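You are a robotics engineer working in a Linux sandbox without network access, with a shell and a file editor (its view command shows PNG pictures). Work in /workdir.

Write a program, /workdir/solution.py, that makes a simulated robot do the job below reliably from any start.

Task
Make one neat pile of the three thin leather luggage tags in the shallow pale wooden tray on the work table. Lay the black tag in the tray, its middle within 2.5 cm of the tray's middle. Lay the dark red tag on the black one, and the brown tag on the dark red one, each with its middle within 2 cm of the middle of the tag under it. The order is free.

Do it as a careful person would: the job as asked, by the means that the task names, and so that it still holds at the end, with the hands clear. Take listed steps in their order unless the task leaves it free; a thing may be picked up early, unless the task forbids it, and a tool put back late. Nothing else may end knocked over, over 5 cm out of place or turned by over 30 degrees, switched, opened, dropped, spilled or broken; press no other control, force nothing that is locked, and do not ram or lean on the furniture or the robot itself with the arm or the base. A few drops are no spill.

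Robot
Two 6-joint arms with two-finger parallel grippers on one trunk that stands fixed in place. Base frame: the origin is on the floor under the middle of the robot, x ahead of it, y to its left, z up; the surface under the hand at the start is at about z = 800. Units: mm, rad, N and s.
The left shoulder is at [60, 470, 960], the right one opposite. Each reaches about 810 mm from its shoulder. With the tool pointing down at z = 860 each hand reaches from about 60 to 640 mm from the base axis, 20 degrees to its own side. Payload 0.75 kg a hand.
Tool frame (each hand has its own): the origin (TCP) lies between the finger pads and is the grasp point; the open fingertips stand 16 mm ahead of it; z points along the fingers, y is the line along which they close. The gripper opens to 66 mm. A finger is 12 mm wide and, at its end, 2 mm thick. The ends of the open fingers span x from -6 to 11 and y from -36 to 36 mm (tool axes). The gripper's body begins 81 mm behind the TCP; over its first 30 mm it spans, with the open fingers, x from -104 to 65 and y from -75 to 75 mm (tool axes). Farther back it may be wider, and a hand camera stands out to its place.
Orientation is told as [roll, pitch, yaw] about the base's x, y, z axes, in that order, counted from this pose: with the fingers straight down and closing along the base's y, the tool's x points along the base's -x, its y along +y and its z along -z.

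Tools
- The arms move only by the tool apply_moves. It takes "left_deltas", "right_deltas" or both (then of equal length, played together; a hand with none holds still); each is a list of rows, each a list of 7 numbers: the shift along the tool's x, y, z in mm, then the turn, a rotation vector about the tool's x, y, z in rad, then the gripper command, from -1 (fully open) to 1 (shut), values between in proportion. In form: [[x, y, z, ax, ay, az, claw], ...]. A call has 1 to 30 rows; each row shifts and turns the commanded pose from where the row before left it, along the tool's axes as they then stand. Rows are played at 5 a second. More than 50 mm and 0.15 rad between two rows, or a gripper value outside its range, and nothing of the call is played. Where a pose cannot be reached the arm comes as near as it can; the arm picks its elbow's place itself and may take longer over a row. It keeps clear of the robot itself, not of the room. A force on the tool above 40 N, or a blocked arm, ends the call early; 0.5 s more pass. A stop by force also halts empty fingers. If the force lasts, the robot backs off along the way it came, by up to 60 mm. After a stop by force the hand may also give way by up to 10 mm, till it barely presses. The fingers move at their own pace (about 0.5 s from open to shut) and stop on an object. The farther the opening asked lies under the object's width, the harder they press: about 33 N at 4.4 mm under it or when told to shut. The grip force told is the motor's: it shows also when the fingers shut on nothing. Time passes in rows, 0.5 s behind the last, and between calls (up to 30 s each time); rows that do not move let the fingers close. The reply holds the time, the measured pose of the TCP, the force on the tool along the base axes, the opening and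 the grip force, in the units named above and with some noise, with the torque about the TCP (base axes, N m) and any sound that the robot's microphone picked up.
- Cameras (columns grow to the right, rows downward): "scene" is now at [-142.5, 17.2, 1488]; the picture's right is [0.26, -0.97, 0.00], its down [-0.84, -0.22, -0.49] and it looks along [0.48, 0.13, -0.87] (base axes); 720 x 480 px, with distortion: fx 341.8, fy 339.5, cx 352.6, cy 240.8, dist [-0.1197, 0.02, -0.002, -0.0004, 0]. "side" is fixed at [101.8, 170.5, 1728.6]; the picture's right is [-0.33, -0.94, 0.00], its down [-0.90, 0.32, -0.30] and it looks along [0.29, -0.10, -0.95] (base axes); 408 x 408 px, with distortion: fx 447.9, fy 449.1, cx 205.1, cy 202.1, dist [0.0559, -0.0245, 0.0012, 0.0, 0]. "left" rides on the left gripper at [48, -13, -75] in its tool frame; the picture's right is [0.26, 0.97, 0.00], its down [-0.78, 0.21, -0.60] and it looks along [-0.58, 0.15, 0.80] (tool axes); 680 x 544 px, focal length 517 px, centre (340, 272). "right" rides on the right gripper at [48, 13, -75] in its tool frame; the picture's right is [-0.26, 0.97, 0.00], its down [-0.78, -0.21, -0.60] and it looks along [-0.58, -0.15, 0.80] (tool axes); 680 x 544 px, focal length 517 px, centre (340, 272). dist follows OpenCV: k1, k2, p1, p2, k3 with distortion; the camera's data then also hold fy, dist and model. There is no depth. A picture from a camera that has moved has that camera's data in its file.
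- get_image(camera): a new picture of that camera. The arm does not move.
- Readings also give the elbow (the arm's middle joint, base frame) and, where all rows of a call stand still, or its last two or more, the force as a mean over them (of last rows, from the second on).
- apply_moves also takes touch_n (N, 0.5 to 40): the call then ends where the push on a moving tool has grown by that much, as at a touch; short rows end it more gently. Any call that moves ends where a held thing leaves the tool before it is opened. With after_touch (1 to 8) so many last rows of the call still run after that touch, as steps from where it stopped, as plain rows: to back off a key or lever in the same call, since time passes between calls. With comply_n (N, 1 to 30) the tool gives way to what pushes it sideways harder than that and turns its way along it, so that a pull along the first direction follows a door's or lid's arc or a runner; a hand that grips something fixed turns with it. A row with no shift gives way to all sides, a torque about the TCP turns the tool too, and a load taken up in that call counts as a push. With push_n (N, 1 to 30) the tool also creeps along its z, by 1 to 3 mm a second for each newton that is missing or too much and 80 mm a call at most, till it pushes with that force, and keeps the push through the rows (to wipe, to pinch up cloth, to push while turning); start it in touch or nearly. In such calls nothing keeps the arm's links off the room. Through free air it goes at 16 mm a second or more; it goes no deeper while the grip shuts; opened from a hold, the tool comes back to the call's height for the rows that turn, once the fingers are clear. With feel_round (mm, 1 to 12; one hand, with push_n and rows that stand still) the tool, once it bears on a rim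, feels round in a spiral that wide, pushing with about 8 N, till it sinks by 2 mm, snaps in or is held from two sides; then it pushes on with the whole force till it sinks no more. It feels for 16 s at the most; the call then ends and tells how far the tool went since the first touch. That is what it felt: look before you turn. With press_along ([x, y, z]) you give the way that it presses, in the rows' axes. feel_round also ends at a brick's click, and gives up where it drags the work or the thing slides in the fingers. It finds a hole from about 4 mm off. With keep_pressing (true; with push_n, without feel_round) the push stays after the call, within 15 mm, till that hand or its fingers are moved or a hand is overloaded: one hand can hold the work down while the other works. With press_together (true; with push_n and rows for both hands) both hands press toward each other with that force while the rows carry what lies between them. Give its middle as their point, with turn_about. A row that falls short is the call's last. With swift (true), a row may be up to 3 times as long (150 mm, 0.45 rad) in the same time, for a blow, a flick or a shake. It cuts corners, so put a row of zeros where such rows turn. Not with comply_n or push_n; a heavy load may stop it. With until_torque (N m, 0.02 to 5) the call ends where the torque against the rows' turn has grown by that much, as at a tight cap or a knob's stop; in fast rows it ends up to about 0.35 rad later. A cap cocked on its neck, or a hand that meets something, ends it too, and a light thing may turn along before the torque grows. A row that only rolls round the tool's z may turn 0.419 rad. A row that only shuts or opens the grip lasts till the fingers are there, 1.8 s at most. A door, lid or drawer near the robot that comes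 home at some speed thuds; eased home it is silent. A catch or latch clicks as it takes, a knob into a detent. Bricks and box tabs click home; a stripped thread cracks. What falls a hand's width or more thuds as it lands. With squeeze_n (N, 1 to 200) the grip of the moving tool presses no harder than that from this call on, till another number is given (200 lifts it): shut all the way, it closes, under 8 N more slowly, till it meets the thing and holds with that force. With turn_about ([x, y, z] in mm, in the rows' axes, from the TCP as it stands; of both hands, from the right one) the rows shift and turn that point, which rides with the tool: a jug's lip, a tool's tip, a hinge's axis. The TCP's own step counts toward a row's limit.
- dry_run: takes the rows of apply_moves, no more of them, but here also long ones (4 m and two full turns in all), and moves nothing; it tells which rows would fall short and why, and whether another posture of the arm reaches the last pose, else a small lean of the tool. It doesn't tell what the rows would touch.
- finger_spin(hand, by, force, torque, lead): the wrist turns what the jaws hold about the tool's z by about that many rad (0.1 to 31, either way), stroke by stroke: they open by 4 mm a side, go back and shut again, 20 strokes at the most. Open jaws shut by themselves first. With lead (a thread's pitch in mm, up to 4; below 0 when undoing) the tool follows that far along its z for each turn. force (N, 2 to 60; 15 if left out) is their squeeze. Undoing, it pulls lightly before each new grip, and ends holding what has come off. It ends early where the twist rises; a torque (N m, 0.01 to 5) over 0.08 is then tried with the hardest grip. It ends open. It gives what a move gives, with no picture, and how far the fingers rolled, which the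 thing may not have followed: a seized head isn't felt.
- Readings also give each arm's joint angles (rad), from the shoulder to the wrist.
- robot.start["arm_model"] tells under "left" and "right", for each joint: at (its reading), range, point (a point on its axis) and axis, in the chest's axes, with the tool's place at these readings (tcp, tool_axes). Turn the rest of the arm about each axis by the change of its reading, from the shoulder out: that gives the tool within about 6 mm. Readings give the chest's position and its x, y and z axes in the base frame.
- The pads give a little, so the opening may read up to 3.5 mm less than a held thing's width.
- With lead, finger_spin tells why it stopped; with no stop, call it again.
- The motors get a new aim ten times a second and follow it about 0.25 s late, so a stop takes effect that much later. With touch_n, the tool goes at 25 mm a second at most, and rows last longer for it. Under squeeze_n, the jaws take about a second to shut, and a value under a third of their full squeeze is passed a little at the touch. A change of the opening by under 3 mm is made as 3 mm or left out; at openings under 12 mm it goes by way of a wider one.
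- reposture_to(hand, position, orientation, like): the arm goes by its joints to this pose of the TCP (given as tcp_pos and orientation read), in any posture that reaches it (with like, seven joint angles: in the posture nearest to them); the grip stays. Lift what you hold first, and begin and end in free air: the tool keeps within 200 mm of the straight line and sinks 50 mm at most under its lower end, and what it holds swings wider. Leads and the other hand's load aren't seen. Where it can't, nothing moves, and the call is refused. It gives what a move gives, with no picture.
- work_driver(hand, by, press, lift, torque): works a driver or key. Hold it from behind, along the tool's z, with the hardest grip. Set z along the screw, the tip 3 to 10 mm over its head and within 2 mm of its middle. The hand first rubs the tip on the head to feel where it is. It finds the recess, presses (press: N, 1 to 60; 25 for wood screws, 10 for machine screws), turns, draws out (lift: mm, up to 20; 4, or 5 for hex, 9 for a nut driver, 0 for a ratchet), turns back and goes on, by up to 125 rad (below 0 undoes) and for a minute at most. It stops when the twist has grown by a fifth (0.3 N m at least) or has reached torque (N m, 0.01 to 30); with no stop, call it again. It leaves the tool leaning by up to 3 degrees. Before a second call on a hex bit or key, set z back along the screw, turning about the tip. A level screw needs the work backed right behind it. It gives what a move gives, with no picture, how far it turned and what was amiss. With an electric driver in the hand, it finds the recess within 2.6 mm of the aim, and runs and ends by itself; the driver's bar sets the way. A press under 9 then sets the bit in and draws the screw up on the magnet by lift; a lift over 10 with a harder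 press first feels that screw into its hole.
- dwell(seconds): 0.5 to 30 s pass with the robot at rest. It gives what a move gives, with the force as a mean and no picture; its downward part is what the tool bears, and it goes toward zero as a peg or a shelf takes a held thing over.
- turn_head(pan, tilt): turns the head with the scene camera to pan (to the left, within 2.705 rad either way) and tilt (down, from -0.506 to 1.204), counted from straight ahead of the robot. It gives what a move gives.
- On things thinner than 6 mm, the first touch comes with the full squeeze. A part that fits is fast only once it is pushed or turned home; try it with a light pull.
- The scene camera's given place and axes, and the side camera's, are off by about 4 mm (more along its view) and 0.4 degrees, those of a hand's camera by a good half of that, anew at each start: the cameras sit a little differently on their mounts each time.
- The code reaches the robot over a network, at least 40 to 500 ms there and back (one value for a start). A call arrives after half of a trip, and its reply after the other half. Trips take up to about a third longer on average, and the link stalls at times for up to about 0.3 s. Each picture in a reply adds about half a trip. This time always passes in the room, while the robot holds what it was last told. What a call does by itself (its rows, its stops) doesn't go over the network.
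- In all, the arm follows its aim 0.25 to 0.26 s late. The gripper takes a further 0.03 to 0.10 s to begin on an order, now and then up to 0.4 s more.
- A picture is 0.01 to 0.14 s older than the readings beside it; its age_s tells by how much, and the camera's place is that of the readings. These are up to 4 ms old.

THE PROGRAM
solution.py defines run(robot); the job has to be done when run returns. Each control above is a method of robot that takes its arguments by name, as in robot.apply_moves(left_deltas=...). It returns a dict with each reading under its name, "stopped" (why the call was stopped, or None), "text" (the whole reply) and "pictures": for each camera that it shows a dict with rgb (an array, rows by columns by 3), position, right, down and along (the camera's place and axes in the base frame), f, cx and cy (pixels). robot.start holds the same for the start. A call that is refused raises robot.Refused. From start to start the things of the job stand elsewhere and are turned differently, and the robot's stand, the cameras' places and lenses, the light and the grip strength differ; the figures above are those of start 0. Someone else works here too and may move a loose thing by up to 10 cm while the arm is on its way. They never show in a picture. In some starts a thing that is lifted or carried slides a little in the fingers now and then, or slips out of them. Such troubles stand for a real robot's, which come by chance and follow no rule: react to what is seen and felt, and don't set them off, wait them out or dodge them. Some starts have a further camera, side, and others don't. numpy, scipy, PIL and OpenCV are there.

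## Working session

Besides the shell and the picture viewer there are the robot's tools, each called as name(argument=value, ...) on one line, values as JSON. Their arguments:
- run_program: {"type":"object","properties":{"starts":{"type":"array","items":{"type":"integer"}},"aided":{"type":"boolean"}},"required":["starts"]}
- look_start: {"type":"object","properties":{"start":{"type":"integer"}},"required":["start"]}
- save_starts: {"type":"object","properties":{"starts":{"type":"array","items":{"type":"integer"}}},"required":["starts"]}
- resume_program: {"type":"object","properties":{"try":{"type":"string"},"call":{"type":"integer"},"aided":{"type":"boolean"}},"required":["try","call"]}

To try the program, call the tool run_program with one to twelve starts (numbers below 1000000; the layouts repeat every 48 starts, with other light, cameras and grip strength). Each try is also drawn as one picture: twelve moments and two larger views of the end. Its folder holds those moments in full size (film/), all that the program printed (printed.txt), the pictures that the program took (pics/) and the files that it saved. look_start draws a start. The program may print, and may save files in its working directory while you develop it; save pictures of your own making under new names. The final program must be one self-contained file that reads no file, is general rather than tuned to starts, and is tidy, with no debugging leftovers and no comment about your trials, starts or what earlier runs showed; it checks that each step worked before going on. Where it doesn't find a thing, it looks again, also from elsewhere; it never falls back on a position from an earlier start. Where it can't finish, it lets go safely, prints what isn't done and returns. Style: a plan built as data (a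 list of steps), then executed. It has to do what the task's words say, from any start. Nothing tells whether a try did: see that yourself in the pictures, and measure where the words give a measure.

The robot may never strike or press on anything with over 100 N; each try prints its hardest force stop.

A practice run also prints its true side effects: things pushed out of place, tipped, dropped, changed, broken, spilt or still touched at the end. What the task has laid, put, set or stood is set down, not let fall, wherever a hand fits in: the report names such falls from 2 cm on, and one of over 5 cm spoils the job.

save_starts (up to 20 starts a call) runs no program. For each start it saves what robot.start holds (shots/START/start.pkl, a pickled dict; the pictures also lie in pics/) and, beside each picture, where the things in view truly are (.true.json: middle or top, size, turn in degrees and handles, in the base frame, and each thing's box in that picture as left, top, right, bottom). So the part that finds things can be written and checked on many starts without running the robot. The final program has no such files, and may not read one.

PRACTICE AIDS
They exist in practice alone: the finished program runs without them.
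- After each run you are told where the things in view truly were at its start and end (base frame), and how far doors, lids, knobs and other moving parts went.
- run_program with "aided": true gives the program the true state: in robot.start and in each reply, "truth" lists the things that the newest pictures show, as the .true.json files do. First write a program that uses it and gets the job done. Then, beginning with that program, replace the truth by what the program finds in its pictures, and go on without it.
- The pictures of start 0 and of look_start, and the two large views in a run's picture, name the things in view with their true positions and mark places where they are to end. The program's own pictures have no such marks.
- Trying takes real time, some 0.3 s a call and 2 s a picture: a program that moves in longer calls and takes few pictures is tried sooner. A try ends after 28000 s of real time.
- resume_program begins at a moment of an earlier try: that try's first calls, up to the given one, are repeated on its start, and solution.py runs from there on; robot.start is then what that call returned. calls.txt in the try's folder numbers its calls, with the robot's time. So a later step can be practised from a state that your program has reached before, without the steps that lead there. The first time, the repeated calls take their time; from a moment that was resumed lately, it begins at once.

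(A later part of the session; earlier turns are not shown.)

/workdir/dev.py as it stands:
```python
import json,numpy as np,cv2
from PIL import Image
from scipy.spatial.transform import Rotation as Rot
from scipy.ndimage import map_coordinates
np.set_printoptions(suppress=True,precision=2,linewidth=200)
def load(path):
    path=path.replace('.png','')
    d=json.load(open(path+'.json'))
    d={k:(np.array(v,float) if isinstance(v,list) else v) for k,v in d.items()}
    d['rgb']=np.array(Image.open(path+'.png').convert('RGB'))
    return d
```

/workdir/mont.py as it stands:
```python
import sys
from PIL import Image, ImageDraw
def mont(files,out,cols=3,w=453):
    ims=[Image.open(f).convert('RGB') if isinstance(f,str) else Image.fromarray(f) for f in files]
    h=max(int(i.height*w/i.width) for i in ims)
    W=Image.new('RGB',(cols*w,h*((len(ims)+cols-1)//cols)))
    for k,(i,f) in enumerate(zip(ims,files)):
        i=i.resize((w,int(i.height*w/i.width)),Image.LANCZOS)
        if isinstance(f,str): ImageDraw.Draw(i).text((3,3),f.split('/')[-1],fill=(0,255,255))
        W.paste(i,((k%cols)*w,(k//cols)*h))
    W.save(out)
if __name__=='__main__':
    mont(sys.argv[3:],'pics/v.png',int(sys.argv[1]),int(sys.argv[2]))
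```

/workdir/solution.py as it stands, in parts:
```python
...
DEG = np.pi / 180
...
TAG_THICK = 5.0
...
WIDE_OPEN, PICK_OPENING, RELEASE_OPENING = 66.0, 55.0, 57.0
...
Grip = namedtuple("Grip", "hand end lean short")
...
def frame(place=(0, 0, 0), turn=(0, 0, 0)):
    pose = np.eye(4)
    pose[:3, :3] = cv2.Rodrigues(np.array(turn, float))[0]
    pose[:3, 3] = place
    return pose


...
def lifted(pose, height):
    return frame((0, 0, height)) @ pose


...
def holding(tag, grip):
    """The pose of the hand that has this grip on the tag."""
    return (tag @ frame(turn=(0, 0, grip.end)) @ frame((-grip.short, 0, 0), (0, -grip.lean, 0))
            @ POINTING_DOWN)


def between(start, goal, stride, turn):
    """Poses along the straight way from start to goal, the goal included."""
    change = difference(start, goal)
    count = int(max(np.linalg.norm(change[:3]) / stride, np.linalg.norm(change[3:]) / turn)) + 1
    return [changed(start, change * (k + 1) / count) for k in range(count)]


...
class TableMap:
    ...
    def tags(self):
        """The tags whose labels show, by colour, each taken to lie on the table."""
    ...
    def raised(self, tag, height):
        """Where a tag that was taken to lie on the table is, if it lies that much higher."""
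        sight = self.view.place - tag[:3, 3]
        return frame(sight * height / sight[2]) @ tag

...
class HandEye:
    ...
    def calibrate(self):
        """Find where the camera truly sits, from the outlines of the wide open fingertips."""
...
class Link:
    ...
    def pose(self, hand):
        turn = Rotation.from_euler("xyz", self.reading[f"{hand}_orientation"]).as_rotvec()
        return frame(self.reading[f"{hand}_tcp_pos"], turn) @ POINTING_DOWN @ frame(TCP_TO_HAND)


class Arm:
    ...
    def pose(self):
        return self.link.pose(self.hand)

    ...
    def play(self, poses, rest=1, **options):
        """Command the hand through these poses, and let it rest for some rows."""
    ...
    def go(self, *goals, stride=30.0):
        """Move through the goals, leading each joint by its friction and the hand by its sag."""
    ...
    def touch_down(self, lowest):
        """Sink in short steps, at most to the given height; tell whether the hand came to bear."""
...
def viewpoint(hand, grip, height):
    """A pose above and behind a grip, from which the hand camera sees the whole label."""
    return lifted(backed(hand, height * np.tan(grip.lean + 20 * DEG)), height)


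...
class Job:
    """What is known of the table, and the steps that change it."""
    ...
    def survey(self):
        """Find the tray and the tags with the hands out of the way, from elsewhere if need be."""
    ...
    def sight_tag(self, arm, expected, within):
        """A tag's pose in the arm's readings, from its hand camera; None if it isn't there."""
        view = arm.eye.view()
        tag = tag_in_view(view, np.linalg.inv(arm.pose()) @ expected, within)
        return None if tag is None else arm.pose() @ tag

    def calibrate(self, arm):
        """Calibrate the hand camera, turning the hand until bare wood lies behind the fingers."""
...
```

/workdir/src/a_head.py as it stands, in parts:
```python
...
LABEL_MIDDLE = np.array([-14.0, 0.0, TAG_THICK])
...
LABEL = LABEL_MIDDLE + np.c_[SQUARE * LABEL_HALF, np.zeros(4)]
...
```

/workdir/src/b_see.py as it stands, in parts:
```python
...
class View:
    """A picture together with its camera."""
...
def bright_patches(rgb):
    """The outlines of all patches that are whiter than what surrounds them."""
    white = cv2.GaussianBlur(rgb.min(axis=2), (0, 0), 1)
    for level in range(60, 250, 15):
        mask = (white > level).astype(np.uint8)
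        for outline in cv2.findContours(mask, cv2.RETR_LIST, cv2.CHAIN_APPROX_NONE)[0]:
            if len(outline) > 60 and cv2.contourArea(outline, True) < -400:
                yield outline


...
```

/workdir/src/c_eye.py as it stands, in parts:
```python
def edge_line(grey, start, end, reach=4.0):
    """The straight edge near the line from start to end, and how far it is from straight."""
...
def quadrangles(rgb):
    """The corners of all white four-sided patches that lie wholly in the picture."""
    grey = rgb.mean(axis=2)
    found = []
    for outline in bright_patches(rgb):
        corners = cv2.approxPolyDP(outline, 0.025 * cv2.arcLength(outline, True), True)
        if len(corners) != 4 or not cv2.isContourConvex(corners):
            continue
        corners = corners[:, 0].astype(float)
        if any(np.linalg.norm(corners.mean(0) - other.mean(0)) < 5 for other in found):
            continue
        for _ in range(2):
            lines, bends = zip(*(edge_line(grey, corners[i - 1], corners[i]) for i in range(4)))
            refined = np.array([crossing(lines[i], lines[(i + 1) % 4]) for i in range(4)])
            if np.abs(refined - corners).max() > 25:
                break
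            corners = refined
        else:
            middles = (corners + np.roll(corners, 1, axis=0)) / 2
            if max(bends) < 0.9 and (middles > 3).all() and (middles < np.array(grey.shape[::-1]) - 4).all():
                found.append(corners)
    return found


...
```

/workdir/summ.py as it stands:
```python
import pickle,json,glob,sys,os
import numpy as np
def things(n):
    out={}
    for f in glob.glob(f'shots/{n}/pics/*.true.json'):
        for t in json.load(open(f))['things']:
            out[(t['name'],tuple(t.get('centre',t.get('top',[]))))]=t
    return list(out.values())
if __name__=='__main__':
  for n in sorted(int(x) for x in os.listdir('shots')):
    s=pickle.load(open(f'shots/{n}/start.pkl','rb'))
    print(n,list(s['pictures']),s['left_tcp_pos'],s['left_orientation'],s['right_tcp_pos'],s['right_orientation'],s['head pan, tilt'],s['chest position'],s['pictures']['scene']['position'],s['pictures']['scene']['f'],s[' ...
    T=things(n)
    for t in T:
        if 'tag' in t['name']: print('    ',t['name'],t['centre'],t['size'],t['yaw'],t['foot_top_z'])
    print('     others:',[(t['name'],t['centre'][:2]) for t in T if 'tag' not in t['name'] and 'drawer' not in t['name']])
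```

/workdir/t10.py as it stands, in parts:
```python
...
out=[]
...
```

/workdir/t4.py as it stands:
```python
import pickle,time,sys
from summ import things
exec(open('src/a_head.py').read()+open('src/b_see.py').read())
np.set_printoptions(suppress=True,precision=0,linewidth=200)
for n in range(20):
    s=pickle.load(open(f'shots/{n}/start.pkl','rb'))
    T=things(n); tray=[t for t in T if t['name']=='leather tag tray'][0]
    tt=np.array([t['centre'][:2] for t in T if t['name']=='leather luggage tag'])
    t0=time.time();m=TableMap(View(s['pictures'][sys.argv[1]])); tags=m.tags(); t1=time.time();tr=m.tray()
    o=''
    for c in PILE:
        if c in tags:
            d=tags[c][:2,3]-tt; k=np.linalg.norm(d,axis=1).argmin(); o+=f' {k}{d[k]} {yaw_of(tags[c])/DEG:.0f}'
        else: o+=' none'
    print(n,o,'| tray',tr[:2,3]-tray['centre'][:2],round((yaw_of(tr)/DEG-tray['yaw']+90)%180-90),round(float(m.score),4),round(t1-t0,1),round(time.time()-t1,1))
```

View /workdir/pics/v.png

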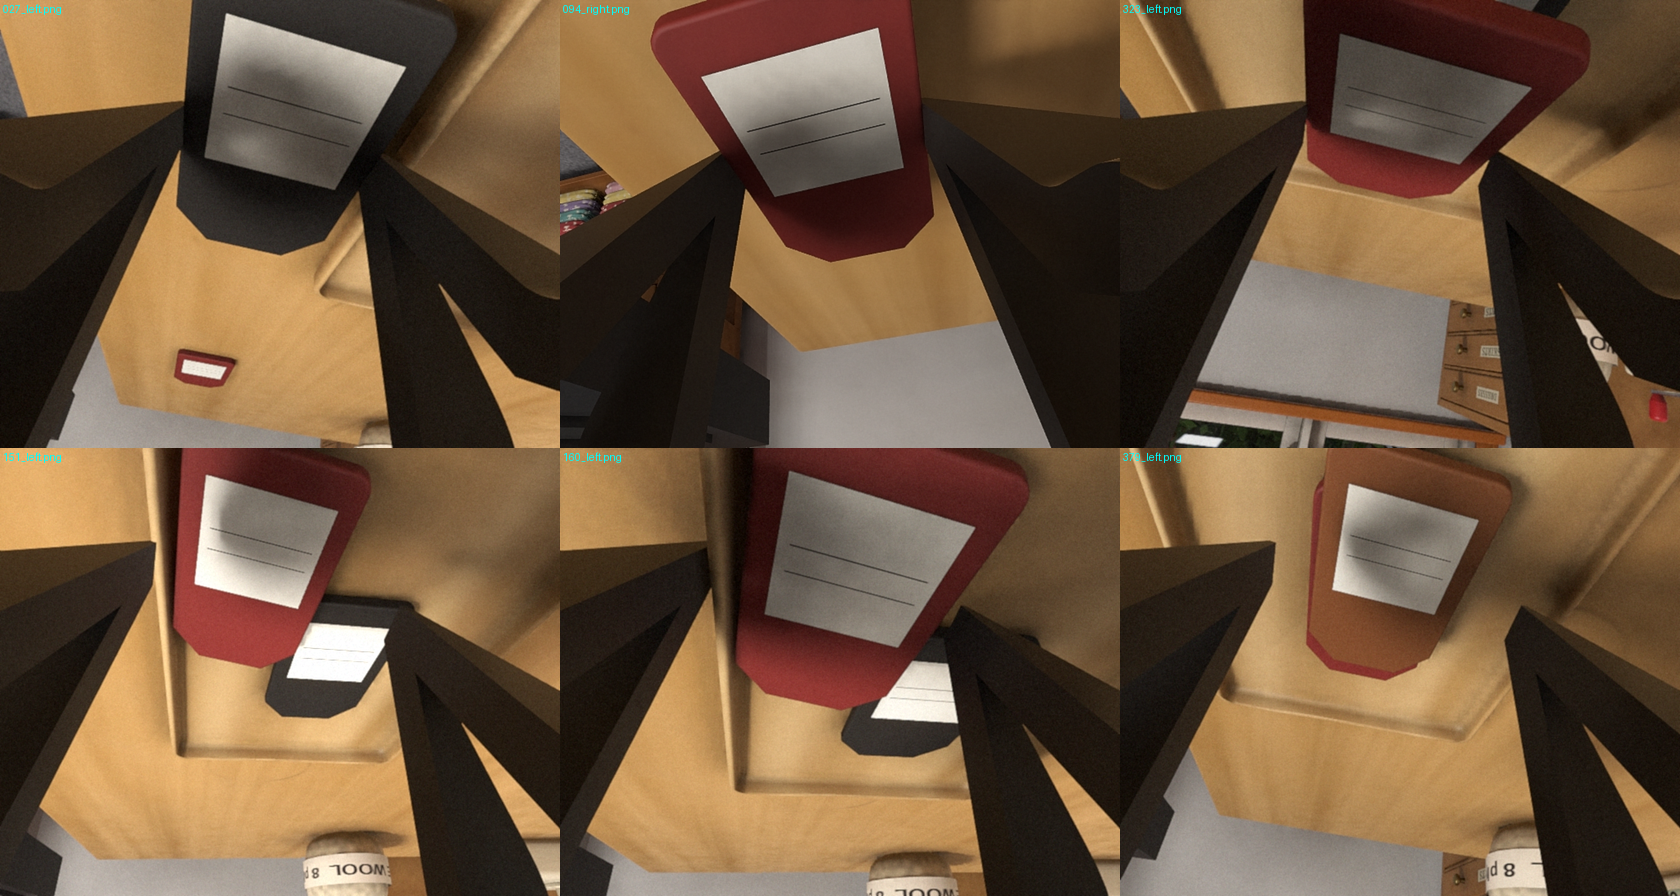

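```bash
cd /workdir && cat > t12.py <<'E'
import sys,glob; from dev import *
exec(open('src/a_head.py').read()+open('src/b_see.py').read()+open('src/c_eye.py').read())
res=[]
for f in sys.argv[1:]:
    v=View(load(f)); out=[]
    for c in quadrangles(v.rgb):
        K=np.array([[v.focal[0],0,v.centre[0]],[0,v.focal[1],v.centre[1]],[0,0,1]])
        best=9,None
        for way in (c,c[::-1]):
            for k in range(2):
                cc=np.ascontiguousarray(np.roll(way,k,0))
                ok,r,t=cv2.solvePnP(LABEL-LABEL_MIDDLE,cc,K,None,flags=cv2.SOLVEPNP_IPPE)
                r,t=cv2.solvePnPRefineLM(LABEL-LABEL_MIDDLE,cc,K,None,r,t)
                e=np.abs(cv2.projectPoints(LABEL-LABEL_MIDDLE,r,t,K,None)[0][:,0]-cc).max()
                if e<best[0]: best=e,np.linalg.norm(t)
        if best[1]: out.append((round(float(best[0]),2),round(float(best[1]))))
    print(f.split('/')[-1][:5],out,end=' | ')
E
python3 t12.py runs/006_start3/pics/*{left,right}.png; echo; python3 t12.py runs/006_start2/pics/*{left,right}.png;  echo; python3 t12.py runs/006_start7/pics/*{left,right}.png
```

```text
000_l [] | 007_l [] | 010_l [(0.08, 449), (0.02, 196)] | 012_l [(0.04, 386), (0.02, 124)] | 014_l [(0.06, 105), (0.1, 372)] | 023_l [(0.08, 360), (0.03, 92)] | 027_l [(0.07, 365)] | 035_l [(0.12, 94)] | 060_l [(1.63, 485), (0.03, 397), (0.02, 133)] | 120_l [(0.05, 192)] | 123_l [(0.02, 123)] | 125_l [(0.07, 106)] | 133_l [(0.08, 91)] | 137_l [(0.06, 92)] | 149_l [(0.04, 191)] | 151_l [(0.04, 123)] | 154_l [(0.04, 105)] | 160_l [(0.11, 89)] | 168_l [(0.04, 201), (1.33, 649)] | 170_l [(0.03, 125), (0.61, 186)] | 172_l [(0.04, 107), (0.79, 233)] | 179_l [(0.11, 87), (1.43, 756)] | 184_l [(0.08, 88)] | 187_l [(0.11, 88)] | 198_l [(0.04, 126)] | 202_l [(1.01, 273), (0.03, 202)] | 204_l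 [(0.06, 127), (4.06, 421)] | 206_l [(0.02, 107)] | 214_l [(0.13, 86)] | 222_l [(1.01, 293), (0.01, 216), (3.51, 179)] | 224_l [(4.31, 395), (0.16, 130), (4.23, 159)] | 226_l [(4.18, 408), (0.08, 108)] | 233_l [(4.12, 418), (0.11, 87)] | 266_l [(0.4, 335), (0.04, 228), (0.37, 368), (8.7, 153)] | 268_l [(0.06, 137), (0.17, 208)] | 270_l [(0.07, 111)] | 276_l [(7.76, 811), (0.07, 90)] | 280_l [(0.89, 312), (0.06, 91), (2.11, 451)] | 283_l [(0.54, 687), (0.05, 275), (0.08, 91)] | 298_l [(0.06, 454), (0.12, 314), (0.07, 142)] | 302_l [(0.01, 402), (0.08, 236)] | 304_l [(0.04, 456), (0.09, 308), (0.03, 138)] | 306_l [(0.11, 507), (0.03, 110), (0.07, 284)] | 314_l [(0.04, 454), (0.05, 89), (0.11, 263)] | 318_l [(0.55, 602), (0.06, 270), (0.07, 89)] | 323_l [(0.08, 492), (0.31, 789)] | 336_l [(0.1, 445), (0.01, 141)] | 341_l [(0.02, 522), (0.02, 192)] | 343_l [(0.14, 465), (0.02, 125)] | 345_l [(0.1, 104), (0.13, 449)] | 355_l [(0.07, 91)] | 359_l [(0.04, 91), (0.05, 445)] | 377_l [(0.01, 186)] | 379_l [(0.04, 123)] | 381_l [(0.02, 105)] | 386_l [(0.15, 88)] | 390_l [(0.09, 88)] | 395_l [] | 406_l [(0.04, 123)] | 000_r [(0.01, 337)] | 065_r [] | 068_r [(3.74, 404), (0.05, 554)] | 071_r [(0.05, 200)] | 073_r [(0.04, 120)] | 075_r [(0.11, 103)] | 091_r [(0.12, 93)] | 094_r [] | 098_r [] | 115_r [(0.04, 132)] | 240_r [(0.02, 218), (0.04, 419)] | 242_r [(0.05, 346), (0.03, 145)] | 244_r [(0.03, 126), (0.09, 331)] | 251_r [(0.05, 113), (0.03, 320)] | 255_r [(0.03, 324), (0.02, 113)] | 
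000_l [(0.09, 361), (0.63, 481)] | 007_l [(1.56, 722), (4.1, 180), (0.04, 387)] | 010_l [(4.44, 581), (0.0, 284), (1.34, 426)] | 012_l [(0.05, 156), (0.08, 508)] | 015_l [(0.13, 120), (0.05, 457), (3.15, 135)] | 024_l [(0.19, 91), (0.26, 453)] | 028_l [(0.06, 456), (8.38, 292)] | 035_l [(0.25, 91)] | 052_l [(0.02, 160)] | 057_l [(0.01, 283), (1.21, 541), (6.29, 549)] | 059_l [(0.09, 156), (1.99, 743)] | 062_l [(5.39, 564), (0.02, 504), (0.11, 119), (3.34, 134)] | 070_l [(0.04, 452), (0.04, 93), (5.01, 698)] | 075_l [(0.64, 607), (8.58, 101)] | 082_l [(0.4, 95)] | 101_l [(0.07, 167)] | 106_l [(0.14, 286), (6.83, 253), (7.48, 344)] | 109_l [(0.02, 154), (0.04, 354)] | 111_l [(0.01, 120), (0.25, 318), (3.03, 138)] | 121_l [(0.04, 92), (2.49, 307)] | 125_l [(0.04, 93), (3.54, 435)] | 131_l [(0.17, 93)] | 145_l [(0.02, 166)] | 000_r [(3.47, 495), (0.51, 591)] | 
000_l [(1.04, 315)] | 007_l [] | 010_l [(0.05, 378), (0.02, 202)] | 012_l [(0.01, 310)] | 019_l [(0.05, 332), (0.06, 210)] | 021_l [(0.04, 130), (0.03, 254)] | 023_l [(0.05, 109), (0.07, 236)] | 031_l [(0.13, 95), (0.06, 223)] | 035_l [(0.07, 95), (0.01, 231)] | 044_l [(0.08, 95)] | 061_l [(4.83, 428), (0.06, 138)] | 067_l [(0.02, 198)] | 069_l [(0.04, 125)] | 071_l [(0.09, 108)] | 078_l [(0.13, 94)] | 083_l [(0.12, 94)] | 094_l [(0.03, 94)] | 113_l [(0.02, 136)] | 118_l [(0.02, 199), (0.77, 685)] | 120_l [(0.03, 126), (6.71, 706)] | 123_l [(0.13, 108)] | 130_l [(0.1, 94)] | 134_l [(0.1, 95), (2.26, 382)] | 142_l [(0.09, 95)] | 160_l [(0.04, 137)] | 170_l [(0.05, 189)] | 172_l [(0.02, 126)] | 174_l [(0.07, 107), (5.12, 202)] | 181_l [(0.11, 92)] | 185_l [(0.03, 92)] | 189_l [(0.05, 92)] | 201_l [(0.03, 128)] | 000_r [(5.16, 263)] | 
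```

```bash
cd /workdir && sed -i 's/for level in range(60, 250, 15):/for level in [*range(24, 60, 6), *range(60, 250, 15)]:/' src/b_see.py && P=runs/006_start3/pics; Q=runs/006_start2/pics; python3 t12.py $P/{027_left,094_right,098_right,323_left,395_left}.png $Q/{028,075}_left.png; python3 mont.py 3 560 $P/395_left.png $Q/{028,075}_left.png
```

```text
027_l [(0.08, 92), (0.06, 365)] | 094_r [(0.1, 93)] | 098_r [(0.1, 93)] | 323_l [(0.02, 90), (0.1, 442), (0.61, 819), (0.31, 789)] | 395_l [(0.11, 88)] | 028_l [(0.06, 456), (8.38, 292)] | 075_l [(0.64, 607), (8.58, 101)] | 
```

View /workdir/pics/v.png

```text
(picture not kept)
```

```bash
cd /workdir && cat > t13.py <<'E'
import sys,glob; from dev import *
exec(open('src/a_head.py').read()+open('src/b_see.py').read()+open('src/c_eye.py').read())
for f in sys.argv[1:]:
    rgb=load(f)['rgb']; grey=rgb.mean(2)
    for o in bright_patches(rgb):
        c=o[:,0].mean(0)
        if np.linalg.norm(c-(365,155))<50:
            k=cv2.approxPolyDP(o, 0.025 * cv2.arcLength(o, True), True)[:,0].astype(float)
            print(cv2.contourArea(o),cv2.contourArea(cv2.convexHull(o)),k.ravel(), [round(edge_line(grey,k[i-1],k[i])[1],2) for i in range(len(k))])
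    print(rgb[120:150:3,390])
E
python3 t13.py runs/006_start2/pics/{028,075}_left.png
```

```text
15049.5 15988.0 [258. 174. 412. 215. 493. 156. 417. 136. 393. 153. 379. 126. 268.  95.] [np.float64(0.21), np.float64(0.13), np.float64(0.09), np.float64(0.15), np.float64(1.08), np.float64(1.35), np.float64(0.17)]
13878.5 15699.0 [259. 175. 413. 214. 493. 156. 423. 139. 380. 160. 364. 122. 268.  96.] [np.float64(0.2), np.float64(0.12), np.float64(0.09), np.float64(0.16), np.float64(1.23), np.float64(0.92), np.float64(0.15)]
11695.5 14864.5 [259. 175. 413. 214. 492. 156. 351. 158. 354. 119. 271. 114.] [np.float64(0.47), np.float64(0.12), np.float64(0.1), np.float64(0.99), np.float64(1.13), np.float64(1.96)]
9356.0 13390.0 [259. 174. 414. 213. 492. 157. 370. 169. 331. 153. 352. 136. 328. 120. 266. 134.] [np.float64(0.24), np.float64(0.13), np.float64(0.1), np.float64(1.42), np.float64(0.28), np.float64(1.91), np.float64(0.98), np.float64(0.91)]
6715.0 9957.0 [260. 175. 413. 213. 491. 157. 431. 180. 265. 144.] [np.float64(0.26), np.float64(0.13), np.float64(0.09), np.float64(1.51), np.float64(1.74)]
423.0 462.0 [337. 137. 334. 132. 326. 130. 302. 142. 334. 150.] [np.float64(1.45), np.float64(0.98), np.float64(0.7), np.float64(0.77), np.float64(0.15)]
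4388.0 5492.5 [260. 170. 410. 213. 458. 178. 284. 158.] [np.float64(0.8), np.float64(0.27), np.float64(0.1), np.float64(2.9)]
3349.0 3826.0 [260. 171. 411. 213. 446. 187.] [np.float64(2.95), np.float64(0.18), np.float64(0.1)]
2673.0 2882.5 [260. 172. 408. 212. 436. 194.] [np.float64(1.51), np.float64(0.12), np.float64(0.06)]
2045.0 2215.0 [261. 172. 409. 212. 424. 203.] [np.float64(0.79), np.float64(0.13), np.float64(0.07)]
1438.0 1644.0 [261. 173. 420. 206.] [np.float64(0.96), np.float64(0.97)]
863.0 1056.0 [262. 173. 416. 208.] [np.float64(0.14), np.float64(0.14)]
[[13 13 12]
 [13 13 11]
 [17 16 14]
 [79 77 72]
 [79 78 71]
 [81 79 73]
 [79 77 72]
 [79 77 72]
 [80 78 73]
 [79 76 70]]
12708.5 13881.0 [257. 184. 408. 220. 479. 167. 410. 176. 398. 146. 266. 111.] [np.float64(0.24), np.float64(0.15), np.float64(0.07), np.float64(1.11), np.float64(1.2), np.float64(0.15)]
11711.0 13606.0 [257. 183. 406. 220. 478. 167. 408. 181. 386. 143. 266. 112.] [np.float64(0.23), np.float64(0.17), np.float64(0.08), np.float64(0.82), np.float64(1.19), np.float64(0.15)]
10496.0 12238.0 [266. 113. 260. 185. 407. 219. 455. 182. 382. 178. 380. 142.] [np.float64(0.15), np.float64(0.25), np.float64(0.16), np.float64(0.07), np.float64(1.76), np.float64(0.53)]
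9483.0 11202.0 [266. 123. 261. 185. 403. 219. 444. 189. 367. 174. 370. 139.] [np.float64(1.82), np.float64(0.18), np.float64(0.17), np.float64(0.07), np.float64(0.21), np.float64(0.97)]
8068.5 9915.0 [264. 137. 259. 184. 405. 219. 436. 195. 347. 169. 363. 165. 355. 135.] [np.float64(0.7), np.float64(0.23), np.float64(0.17), np.float64(0.08), np.float64(0.46), np.float64(0.5), np.float64(0.86)]
6565.5 8169.5 [263. 149. 263. 185. 401. 218. 431. 198. 330. 165. 351. 165. 339. 138.] [np.float64(0.8), np.float64(0.21), np.float64(0.17), np.float64(0.07), np.float64(1.49), np.float64(0.23), np.float64(1.28)]
4460.0 6143.5 [259. 175. 403. 218. 426. 202. 336. 180. 374. 186. 306. 159. 335. 161. 323. 147. 271. 159. 319. 175.] [np.float64(2.65), np.float64(1.11), np.float64(0.07), np.float64(0.15), np.float64(0.15), np.float64(2.04), np.float64(0.18), np.float64(0.99), np.float64(3.24), np.float64(0.18)]
2939.0 3108.5 [259. 176. 404. 218. 423. 204. 312. 175.] [np.float64(2.89), np.float64(0.85), np.float64(0.06), np.float64(0.16)]
2428.5 2617.5 [259. 177. 405. 218. 420. 206.] [np.float64(0.56), np.float64(0.39), np.float64(0.05)]
1947.0 2143.5 [259. 180. 401. 217. 417. 209.] [np.float64(0.55), np.float64(0.16), np.float64(0.11)]
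1516.0 1698.5 [260. 177. 403. 217. 415. 210.] [np.float64(0.44), np.float64(0.57), np.float64(0.06)]
[[ 43  16  14]
 [ 41  13  11]
 [ 43  16  13]
 [ 45  17  15]
 [ 43  15  13]
 [ 45  17  15]
 [ 42  18  15]
 [ 32  16  14]
 [ 99  98  93]
 [100  99  93]]
```

```bash
cd /workdir && grep -n -A10 "def bright_patches" src/b_see.py; python3 - <<'E'
from dev import *
rgb=load('runs/006_start2/pics/028_left.png')['rgb']
white = cv2.GaussianBlur(rgb.min(axis=2), (0, 0), 1)
print(rgb.shape)
for level in (24,30,36,42,48,54,60,75):
    m=(white>level).astype(np.uint8)
    for o in cv2.findContours(m, cv2.RETR_LIST, cv2.CHAIN_APPROX_NONE)[0]:
        if cv2.pointPolygonTest(o,(300,170),False)>0: print(level,len(o),cv2.contourArea(o,True),cv2.boundingRect(o))
cv2.imwrite('pics/v.png',np.hstack([cv2.resize(x[40:280,220:560],None,fx=2,fy=2) for x in (rgb[...,::-1],cv2.cvtColor((white>42).astype(np.uint8)*255,cv2.COLOR_GRAY2BGR))]))
E
```

```text
30:def bright_patches(rgb):
31-    """The outlines of all patches that are whiter than what surrounds them."""
32-    white = cv2.GaussianBlur(rgb.min(axis=2), (0, 0), 1)
33-    for level in [*range(24, 60, 6), *range(60, 250, 15)]:
34-        mask = (white > level).astype(np.uint8)
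35-        for outline in cv2.findContours(mask, cv2.RETR_LIST, cv2.CHAIN_APPROX_NONE)[0]:
36-            if len(outline) > 60 and cv2.contourArea(outline, True) < -400:
37-                yield outline
38-
39-
40-class TableMap:
(544, 680, 3)
24 4041 -280672.5 (0, 0, 680, 544)
30 4925 -239250.5 (0, 0, 680, 544)
36 3756 -199370.0 (6, 0, 674, 544)
42 2876 -137619.0 (50, 94, 459, 450)
48 2882 -120464.0 (50, 94, 445, 450)
54 3290 -105258.0 (51, 94, 444, 450)
60 3374 -96280.0 (51, 94, 444, 450)
75 563 -15049.5 (258, 95, 236, 121)
```

View /workdir/pics/v.png

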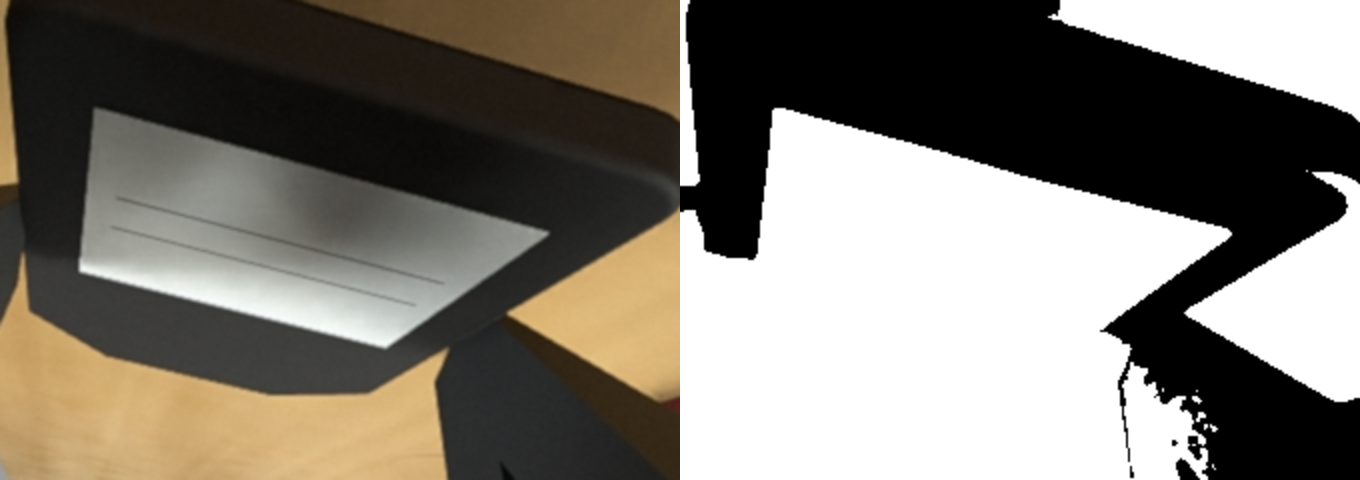

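```bash
cd /workdir && python3 - <<'E'
p='src/b_see.py'; s=open(p).read()
s=s.replace("""    for level in [*range(24, 60, 6), *range(60, 250, 15)]:
""","""    brightest = cv2.dilate(white, np.ones((17, 17)))
    for level in (0.5 * brightest, 0.7 * brightest, *range(30, 250, 15)):
""")
open(p,'w').write(s)
p='src/c_eye.py'; s=open(p).read()
s=s.replace("""        corners = cv2.approxPolyDP(outline, 0.025 * cv2.arcLength(outline, True), True)
        if len(corners) != 4 or not cv2.isContourConvex(corners):
""","""        hull = cv2.convexHull(outline)
        corners = cv2.approxPolyDP(hull, 0.025 * cv2.arcLength(hull, True), True)
        if len(corners) != 4 or cv2.contourArea(outline) < 0.7 * cv2.contourArea(hull):
""")
open(p,'w').write(s)
E
P=runs/006_start3/pics; Q=runs/006_start2/pics; time python3 t12.py $P/{027_left,094_right,098_right,323_left,395_left}.png $Q/*_left.png; python3 t4.py scene | sed 's/  */ /g' | cut -d'|' -f1 | head -20
```

```text
027_l [(0.06, 365), (0.09, 92)] | 094_r [(0.1, 93)] | 098_r [(0.1, 93)] | 323_l [(0.07, 442), (0.02, 90), (0.38, 790)] | 395_l [(0.1, 88)] | 000_l [(0.05, 361), (0.53, 481)] | 007_l [(1.38, 712), (0.05, 387), (4.13, 180)] | 010_l [(4.4, 581), (0.02, 284), (1.35, 426)] | 012_l [(0.09, 510), (0.05, 156)] | 015_l [(0.14, 120), (0.01, 456)] | 024_l [(0.15, 454), (0.14, 91)] | 028_l [(8.42, 292), (0.06, 91), (5.86, 369)] | 035_l [(0.23, 91)] | 052_l [(0.02, 160)] | 057_l [(0.02, 283), (1.2, 542), (6.29, 549)] | 059_l [(1.98, 743), (0.03, 156), (5.16, 427)] | 062_l [(0.1, 504), (0.11, 119), (5.35, 564), (3.3, 134)] | 070_l [(0.04, 452), (0.07, 93), (4.96, 696)] | 075_l [(0.16, 95), (0.66, 607), (8.56, 101)] | 082_l [(0.36, 95)] | 101_l [(0.03, 167)] | 106_l [(0.14, 286), (6.87, 253), (7.58, 343)] | 109_l [(0.3, 354), (0.03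, 154)] | 111_l [(0.15, 318), (0.02, 120), (3.07, 138)] | 121_l [(0.02, 92), (2.38, 309)] | 125_l [(0.07, 93), (3.51, 435)] | 131_l [(0.19, 93), (2.6, 559)] | 145_l [(0.05, 166)] | 0 0[ 1. -0.] -90 1[ 4. -2.] -92 2[1. 1.] -92 
1 0[8. 4.] -90 1[10. -2.] -90 2[5. 5.] -92 
2 0[5. 7.] -90 1[6. 6.] -90 2[ 8. 10.] -90 
3 0[2. 1.] -88 1[3. 2.] -90 2[ 2. -2.] -90 
4 0[ 2. -2.] -90 none 2[ 4. -0.] -90 
5 0[-4. 0.] -90 1[-5. 3.] -88 2[-4. 1.] -92 
6 0[1. 0.] -90 1[ 2. -0.] -88 2[-1. 1.] -92 
7 0[-3. 1.] -92 1[-4. 4.] -92 2[-3. -1.] -92 
8 0[1. 6.] -92 1[2. 6.] -92 2[1. 6.] -90 
9 0[-0. -3.] -88 1[ 0. -4.] -90 2[-0. -2.] -90 
10 0[-6. 8.] -92 1[-8. 8.] -90 2[-5. 6.] -92 
11 0[ -8. -10.] -90 1[ -8. -10.] -90 2[ -9. -12.] -90 
12 0[5. 5.] -88 1[9. 1.] -88 2[4. 6.] -90 
13 0[ 3. -6.] -92 1[ 3. -6.] -92 2[ 4. -5.] -92 
14 0[ 1. -3.] -92 1[-1. -4.] -90 2[ 2. -3.] -90 
15 0[-9. 2.] -90 1[-9. 4.] -90 2[-12. 0.] -90 
16 0[ 3. -5.] -90 1[ 4. -4.] -90 2[ 1. -6.] -90 
17 0[-10. -6.] -90 1[-9. -5.] -88 2[-14. -7.] -88 
18 0[13. -3.] -90 1[13. -4.] -90 2[12. -2.] -90 
19 0[ 0. -1.] -90 1[ 2. -1.] -90 2[ 0. -1.] -92 
real	0m3.725s
user	0m3.831s
sys	0m0.159s
```

```bash
cd /workdir && ./lg 006_start2 full | awk -F'[][]' '($2>=44 && $2<=86)' | grep -v truth | cut -c1-150
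```

```text
[44] rim score 0.0314
[44] survey tray [615. 25.5 800. ] ypr[90. 0. 0.] {'dark red': (array([489., -9.]), -90), 'black': (array([621. , 24.5]), -57), 'brown': (array([516.6
[44] offset left [ 0.6 -3.2 5.3] [-1.2 -0.7 0.8]
[44] STEP pick dark red left end0 lean46 short9 
[45] go l [487.6 171.5 867.6] err [-1.4 -0.7 -2.9] [ 0.1 0.7 -0. ] F [-12.8, 6.3, 2.4] gap 54.1 t 71.8
[46] sight [492.6 -17.6 809.2] ypr[-89.1 -2.1 0.9] hand in tag [-186.9 -1. 65.4] ypr[ 1.7 -43.7 -3.7]
[47] go l [494. 49.8 836.5] err [ 2.4 -0. 1.1] [ 0.4 -0.1 -0.1] F [-14.3, 10.0, 3.3] gap 54.1 t 75.0
[48] sight [490.8 -15.6 806.5] ypr[-89. -1.8 0.5] hand in tag [-64.3 4.5 32. ] ypr[ 0.5 -45.9 -0.9]
[49] go l [488.7 17.6 816.4] err [-1.5 -0.4 -1.3] [ 0.1 -0.3 0.1] F [-13.1, 11.0, 3.9] gap 54.1 t 77.5
[50] sight [490. -14.6 806.3] ypr[-89. -1.8 0.5] hand in tag [-31.9 -0.6 11.1] ypr[ 0.8 -46. -1.1]
[51] go l [492.4 -4. 808.8] err [ 2.6 1.6 -0.7] [ 0. -0.2 -0. ] F [-17.2, 13.3, 4.3] gap 54.1 t 80.5
[52] sink [492.1 -3.6 806.8] F [-15.5, 11.5, 4.6] tq 2.5
[53] sink [492.1 -4. 806.8] F [-11.5, 9.4, 5.7] tq 3.1
[54] sink [492.9 -4.5 806.7] F [-16.6, 13.3, 8.8] tq 4.7
[55] sink [493.4 -5.1 806.7] F [-3.3, 5.1, 8.2] tq 4.4
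[56] sink [493.5 -5. 806.7] F [-8.2, 7.0, 4.0] tq 2.1
[56] touched True [493.5 -5. 806.7] lowest 805.0
[57] sight [489.7 -14.1 806. ] ypr[-89.1 -1.7 0.4] hand in tag [-9. 4. 1.] ypr[ 0.6 -46.2 -0.9]
[58] open_to 0 gap 42.9 18.0 [494.1 -4.6 806.7]
[58] offset left [ 0.7 -5.1 6. ] [-1.7 -0.5 0.9]
[59] go l [491.9 -3.4 820.4] err [ -2.2 1.1 -11.6] [ 0.8 0.8 -0.7] F [-1.0, -1.1, -7.8] gap 42.9 t 89.6
[60] go l [495.9 -4.9 834.1] err [ 1.8 -0.4 2.1] [-0.2 -0.2 0.3] F [19.0, -13.7, -7.2] gap 42.9 t 90.9
[61] hold UNSEEN [-9. 4. 1.] ypr[ 0.6 -46.2 -0.9]
[61] STEP lay on pile dark red left end0 lean46 short9 [612.5 26. 804. ] ypr[-60. 0. 0.]
[62] go l [519.2 69.8 836.1] err [0.2 1.2 4.1] [-0.3 0.1 0.3] F [16.9, -10.0, -5.9] gap 42.9 t 93.8
[63] go l [543.1 141.8 832.3] err [ 1.1 -0.5 0.3] [-0.2 -0.1 0.3] F [15.6, -7.8, -8.2] gap 42.9 t 96.2
[64] base [616.7 24.4 804. ] ypr[-57. 0. 0.] now [616.5 24.2 804. ] ypr[-58.5 0. 0. ]
[64] hand_for [617.4 21.2 814.3] ypr[-56.2 -1.4 -0.1] -> [615.7 30.9 815. ]
[65] go l [576.4 87. 835.6] err [-2.9 0.6 3.6] [-0. -0.5 -0.5] F [-15.6, 9.1, 4.5] gap 42.9 t 99.1
[66] go l [618.2 30.9 830.8] err [ 2.5 0.1 -1.2] [0.4 0.1 0. ] F [-21.8, 14.8, 3.3] gap 42.9 t 101.1
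[67] hold [-10. -0.4 2.5] ypr[ 0.2 -54. -0. ]
[67] hand_for [617.4 21.2 814.3] ypr[-56.2 -1.4 -0.1] -> [611.5 29.2 816.9]
[68] go l [611.2 29.6 817.5] err [-0.3 0.4 -6.5] [-0.2 0.5 0.7] F [20.7, -10.3, -8.4] gap 42.9 t 104.1
[69] sink [610.9 28.4 817.5] F [18.7, -8.6, -8.2] tq -4.5
[70] sink [611.1 28.1 818. ] F [7.4, -2.8, -5.1] tq -2.8
[71] sink [610.5 28.1 817.9] F [4.3, -2.7, -2.7] tq -1.5
[72] sink [610.8 27.6 818.7] F [0.2, -0.3, -1.6] tq -0.9
[73] sink [610.8 27.3 819.2] F [-1.3, 1.4, 1.8] tq 1.0
[74] sink [611.2 26.8 820.3] F [-3.8, 3.3, 2.4] tq 1.3
[75] sink [612. 26. 821.2] F [-2.8, 1.8, 3.3] tq 1.8
[76] sink [612.8 25.1 822.5] F [3.8, -1.8, 1.4] tq 0.8
[77] sink [612.9 24.8 822. ] F [-3.9, 3.5, 5.1] tq 2.8
[78] sink [612.6 26.4 820.4] F [-4.1, 3.3, 0.3] tq 0.2
[78] touched True [612.6 26.4 820.4] lowest 798.9
[79] open_to 57.0 gap 56.9 0.1 [612.2 26.5 820.1]
[80] go l [609.2 26.8 820.1] err [ -3. 0.4 -14.1] [0.6 1.3 0.1] F [8.2, -3.6, -9.5] gap 56.9 t 117.6
[81] go l [613.8 26.7 837.5] err [1.5 0.2 3.4] [-0.6 -0.1 0.1] F [15.8, -8.6, -8.8] gap 56.9 t 119.2
[82] go l [579. 80.3 850.5] err [ 2.7 -1.1 5.6] [-0.2 -0.4 0.4] F [16.1, -9.4, -8.3] gap 56.9 t 121.5
[83] sight [621.2 18.4 813.1] ypr[-55.4 -1. 0.1] hand in tag [-74.1 0.5 38.8] ypr[ -1.7 -52.3 1.9]
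[83] STEP check pile dark red 
[84] go l [338.2 398.1 981.2] err [-1.8 -1.9 11.2] [-1.2 -1.3 -0.1] F [12.2, -3.3, 1.6] gap 56.9 t 126.3
[85] rim score 0.031
[85] overhang 1.8 [619.2 19.4 809. ] ypr[-57. 0. 0.]
[85] survey tray [616. 25.5 800. ] ypr[90. 0. 0.] {'brown': (array([516.3, 220.5]), -93), 'dark red': (array([628.9, 19.6]), -57)} ['black', 'dark red
[85] offset left [ 2. -0.9 4.1] [-0.8 -0.6 1.6]
[85] STEP pick brown left end0 lean46 short9 
[86] go l [525.3 400. 867.3] err [-0.4 -1.5 -3.2] [-0. 0.5 -0. ] F [2.3, 1.7, 4.6] gap 54.1 t 131.7
```

```bash
cd /workdir && cat > exp2.py <<'E'
def run(robot):
    print(list(robot.start), list(robot.start['pictures']))
    job = Job(robot)
    job.outlooks = job.OUTLOOKS[:1]
    for shift in ((14, 0, 0), (0, -25, 0), (22, -20, 0), (0, 50, 0)):
        job.survey()
        arm = job.arms['left']; grip = Grip('left', 0, 20 * DEG, 3)
        job.calibrate(arm)
        tag = job.table.raised(job.tags['dark red'], 7)
        arm.opening = PICK_OPENING
        for h in (70, 26):
            arm.go(viewpoint(holding(tag, grip), grip, h))
            tag = job.sight_tag(arm, tag, 40)
        press = holding(tag @ frame((0, 0, TAG_THICK)), grip)
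        arm.opening = 16
        arm.go(lifted(press, 13), stride=12)
        arm.go(lifted(press, 4), stride=5)
        arm.touch_down(press[2, 3] - 8)
        arm.play([lifted(arm.command, -2)], rest=0)
        arm.play(between(arm.command, frame(shift) @ arm.command, 4, 1), rest=0)
        arm.go(lifted(arm.pose(), 20), stride=6)
E
(cat src/[a-f]_*.py src/z_dev.py exp2.py) > solution.py
```

```text
(no output)
```

resume_program(try="006_start3", call=121, aided=true)

```text
start 3: the program ran to its end; ended at 290 s after 73 calls; force stops 0; side effects: none; picture: runs/007_start3/film.png
truly, at the start (base frame, mm): leather luggage tag middle [338.0, 70.0, 802.0], turned -180.0 degrees; leather tag tray middle [442.0, 70.0, 806.0], turned 90.0 degrees; leather luggage tag middle [344.0, -221.0, 802.0], turned -180.0 degrees; leather luggage tag middle [319.0, 329.0, 802.0], turned -180.0 degrees; wool ball middle [562.0, -300.0, 839.0], turned -150.0 degrees; rechargeable battery middle [650.0, 320.0, 817.0], turned -92.0 degrees; battery tester test button middle [695.0, 139.0, 830.0], slid to -0.0 (shut 0.0, open 3.0); work table right drawer middle [472.0, -75.0, 694.0], slid to 0.0 (shut 0.0, open 323.0); battery tester middle [710.0, 170.0, 822.0], turned -84.0 degrees; rechargeable battery middle [650.0, 400.0, 817.0], turned -96.0 degrees; battery tester bay contact spring middle [735.0, 197.0, 838.0], slid to -0.0 (shut 0.0, open 3.0); battery tray middle [680.0, 360.0, 808.0], turned -90.0 degrees
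truly, at the end (base frame, mm): leather luggage tag middle [477.0, 70.0, 806.0], turned -179.0 degrees; leather tag tray middle [442.0, 70.0, 806.0], turned 90.0 degrees; leather luggage tag middle [437.0, 118.0, 809.0], turned -179.0 degrees; leather luggage tag middle [319.0, 329.0, 802.0], turned -180.0 degrees; work table right drawer middle [472.0, -75.0, 694.0], slid to 0.0 (shut 0.0, open 323.0); battery tester test button middle [695.0, 139.0, 830.0], slid to -0.0 (shut 0.0, open 3.0); battery tester middle [710.0, 170.0, 822.0], turned -84.0 degrees; wool ball middle [562.0, -300.0, 839.0], turned -150.0 degrees; battery tester bay contact spring middle [735.0, 197.0, 838.0], slid to -0.0 (shut 0.0, open 3.0); battery tray middle [680.0, 360.0, 808.0], turned -90.0 degrees; work table middle drawer middle [472.0, 500.0, 694.0], slid to 0.0 (shut 0.0, open 323.0)
truly, parts that move: battery tester test button slides from 0 (shut) to 3 (open) mm: -0 at the start, -0 to -0 on the way, -0 at the end; work table right drawer slides from 0 (shut) to 323 (open) mm: 0 at the start, 0 to 0 on the way, 0 at the end; battery tester bay contact spring slides from 0 (shut) to 3 (open) mm: -0 at the start, -0 to -0 on the way, -0 at the end; work table middle drawer slides from 0 (shut) to 323 (open) mm: 0 at the start, 0 to 0 on the way, 0 at the end
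['stopped', 'text', 't', 'left_tcp_pos', 'left_orientation', 'left_wrist_force', 'left_ft_torque', 'left_finger_gap', 'left_gripper_force', 'left_joint angles', 'left_elbow', 'right_tcp_pos', 'right_orientation', 'right_wrist_force', 'right_ft_torque', 'right_finger_gap', 'right_gripper_force', 'right_joint angles', 'right_elbow', 'chest position', 'chest axes', 'head pan, tilt', 'taken', 'truth', 'pictures', 'arm_model'] ['scene']
```

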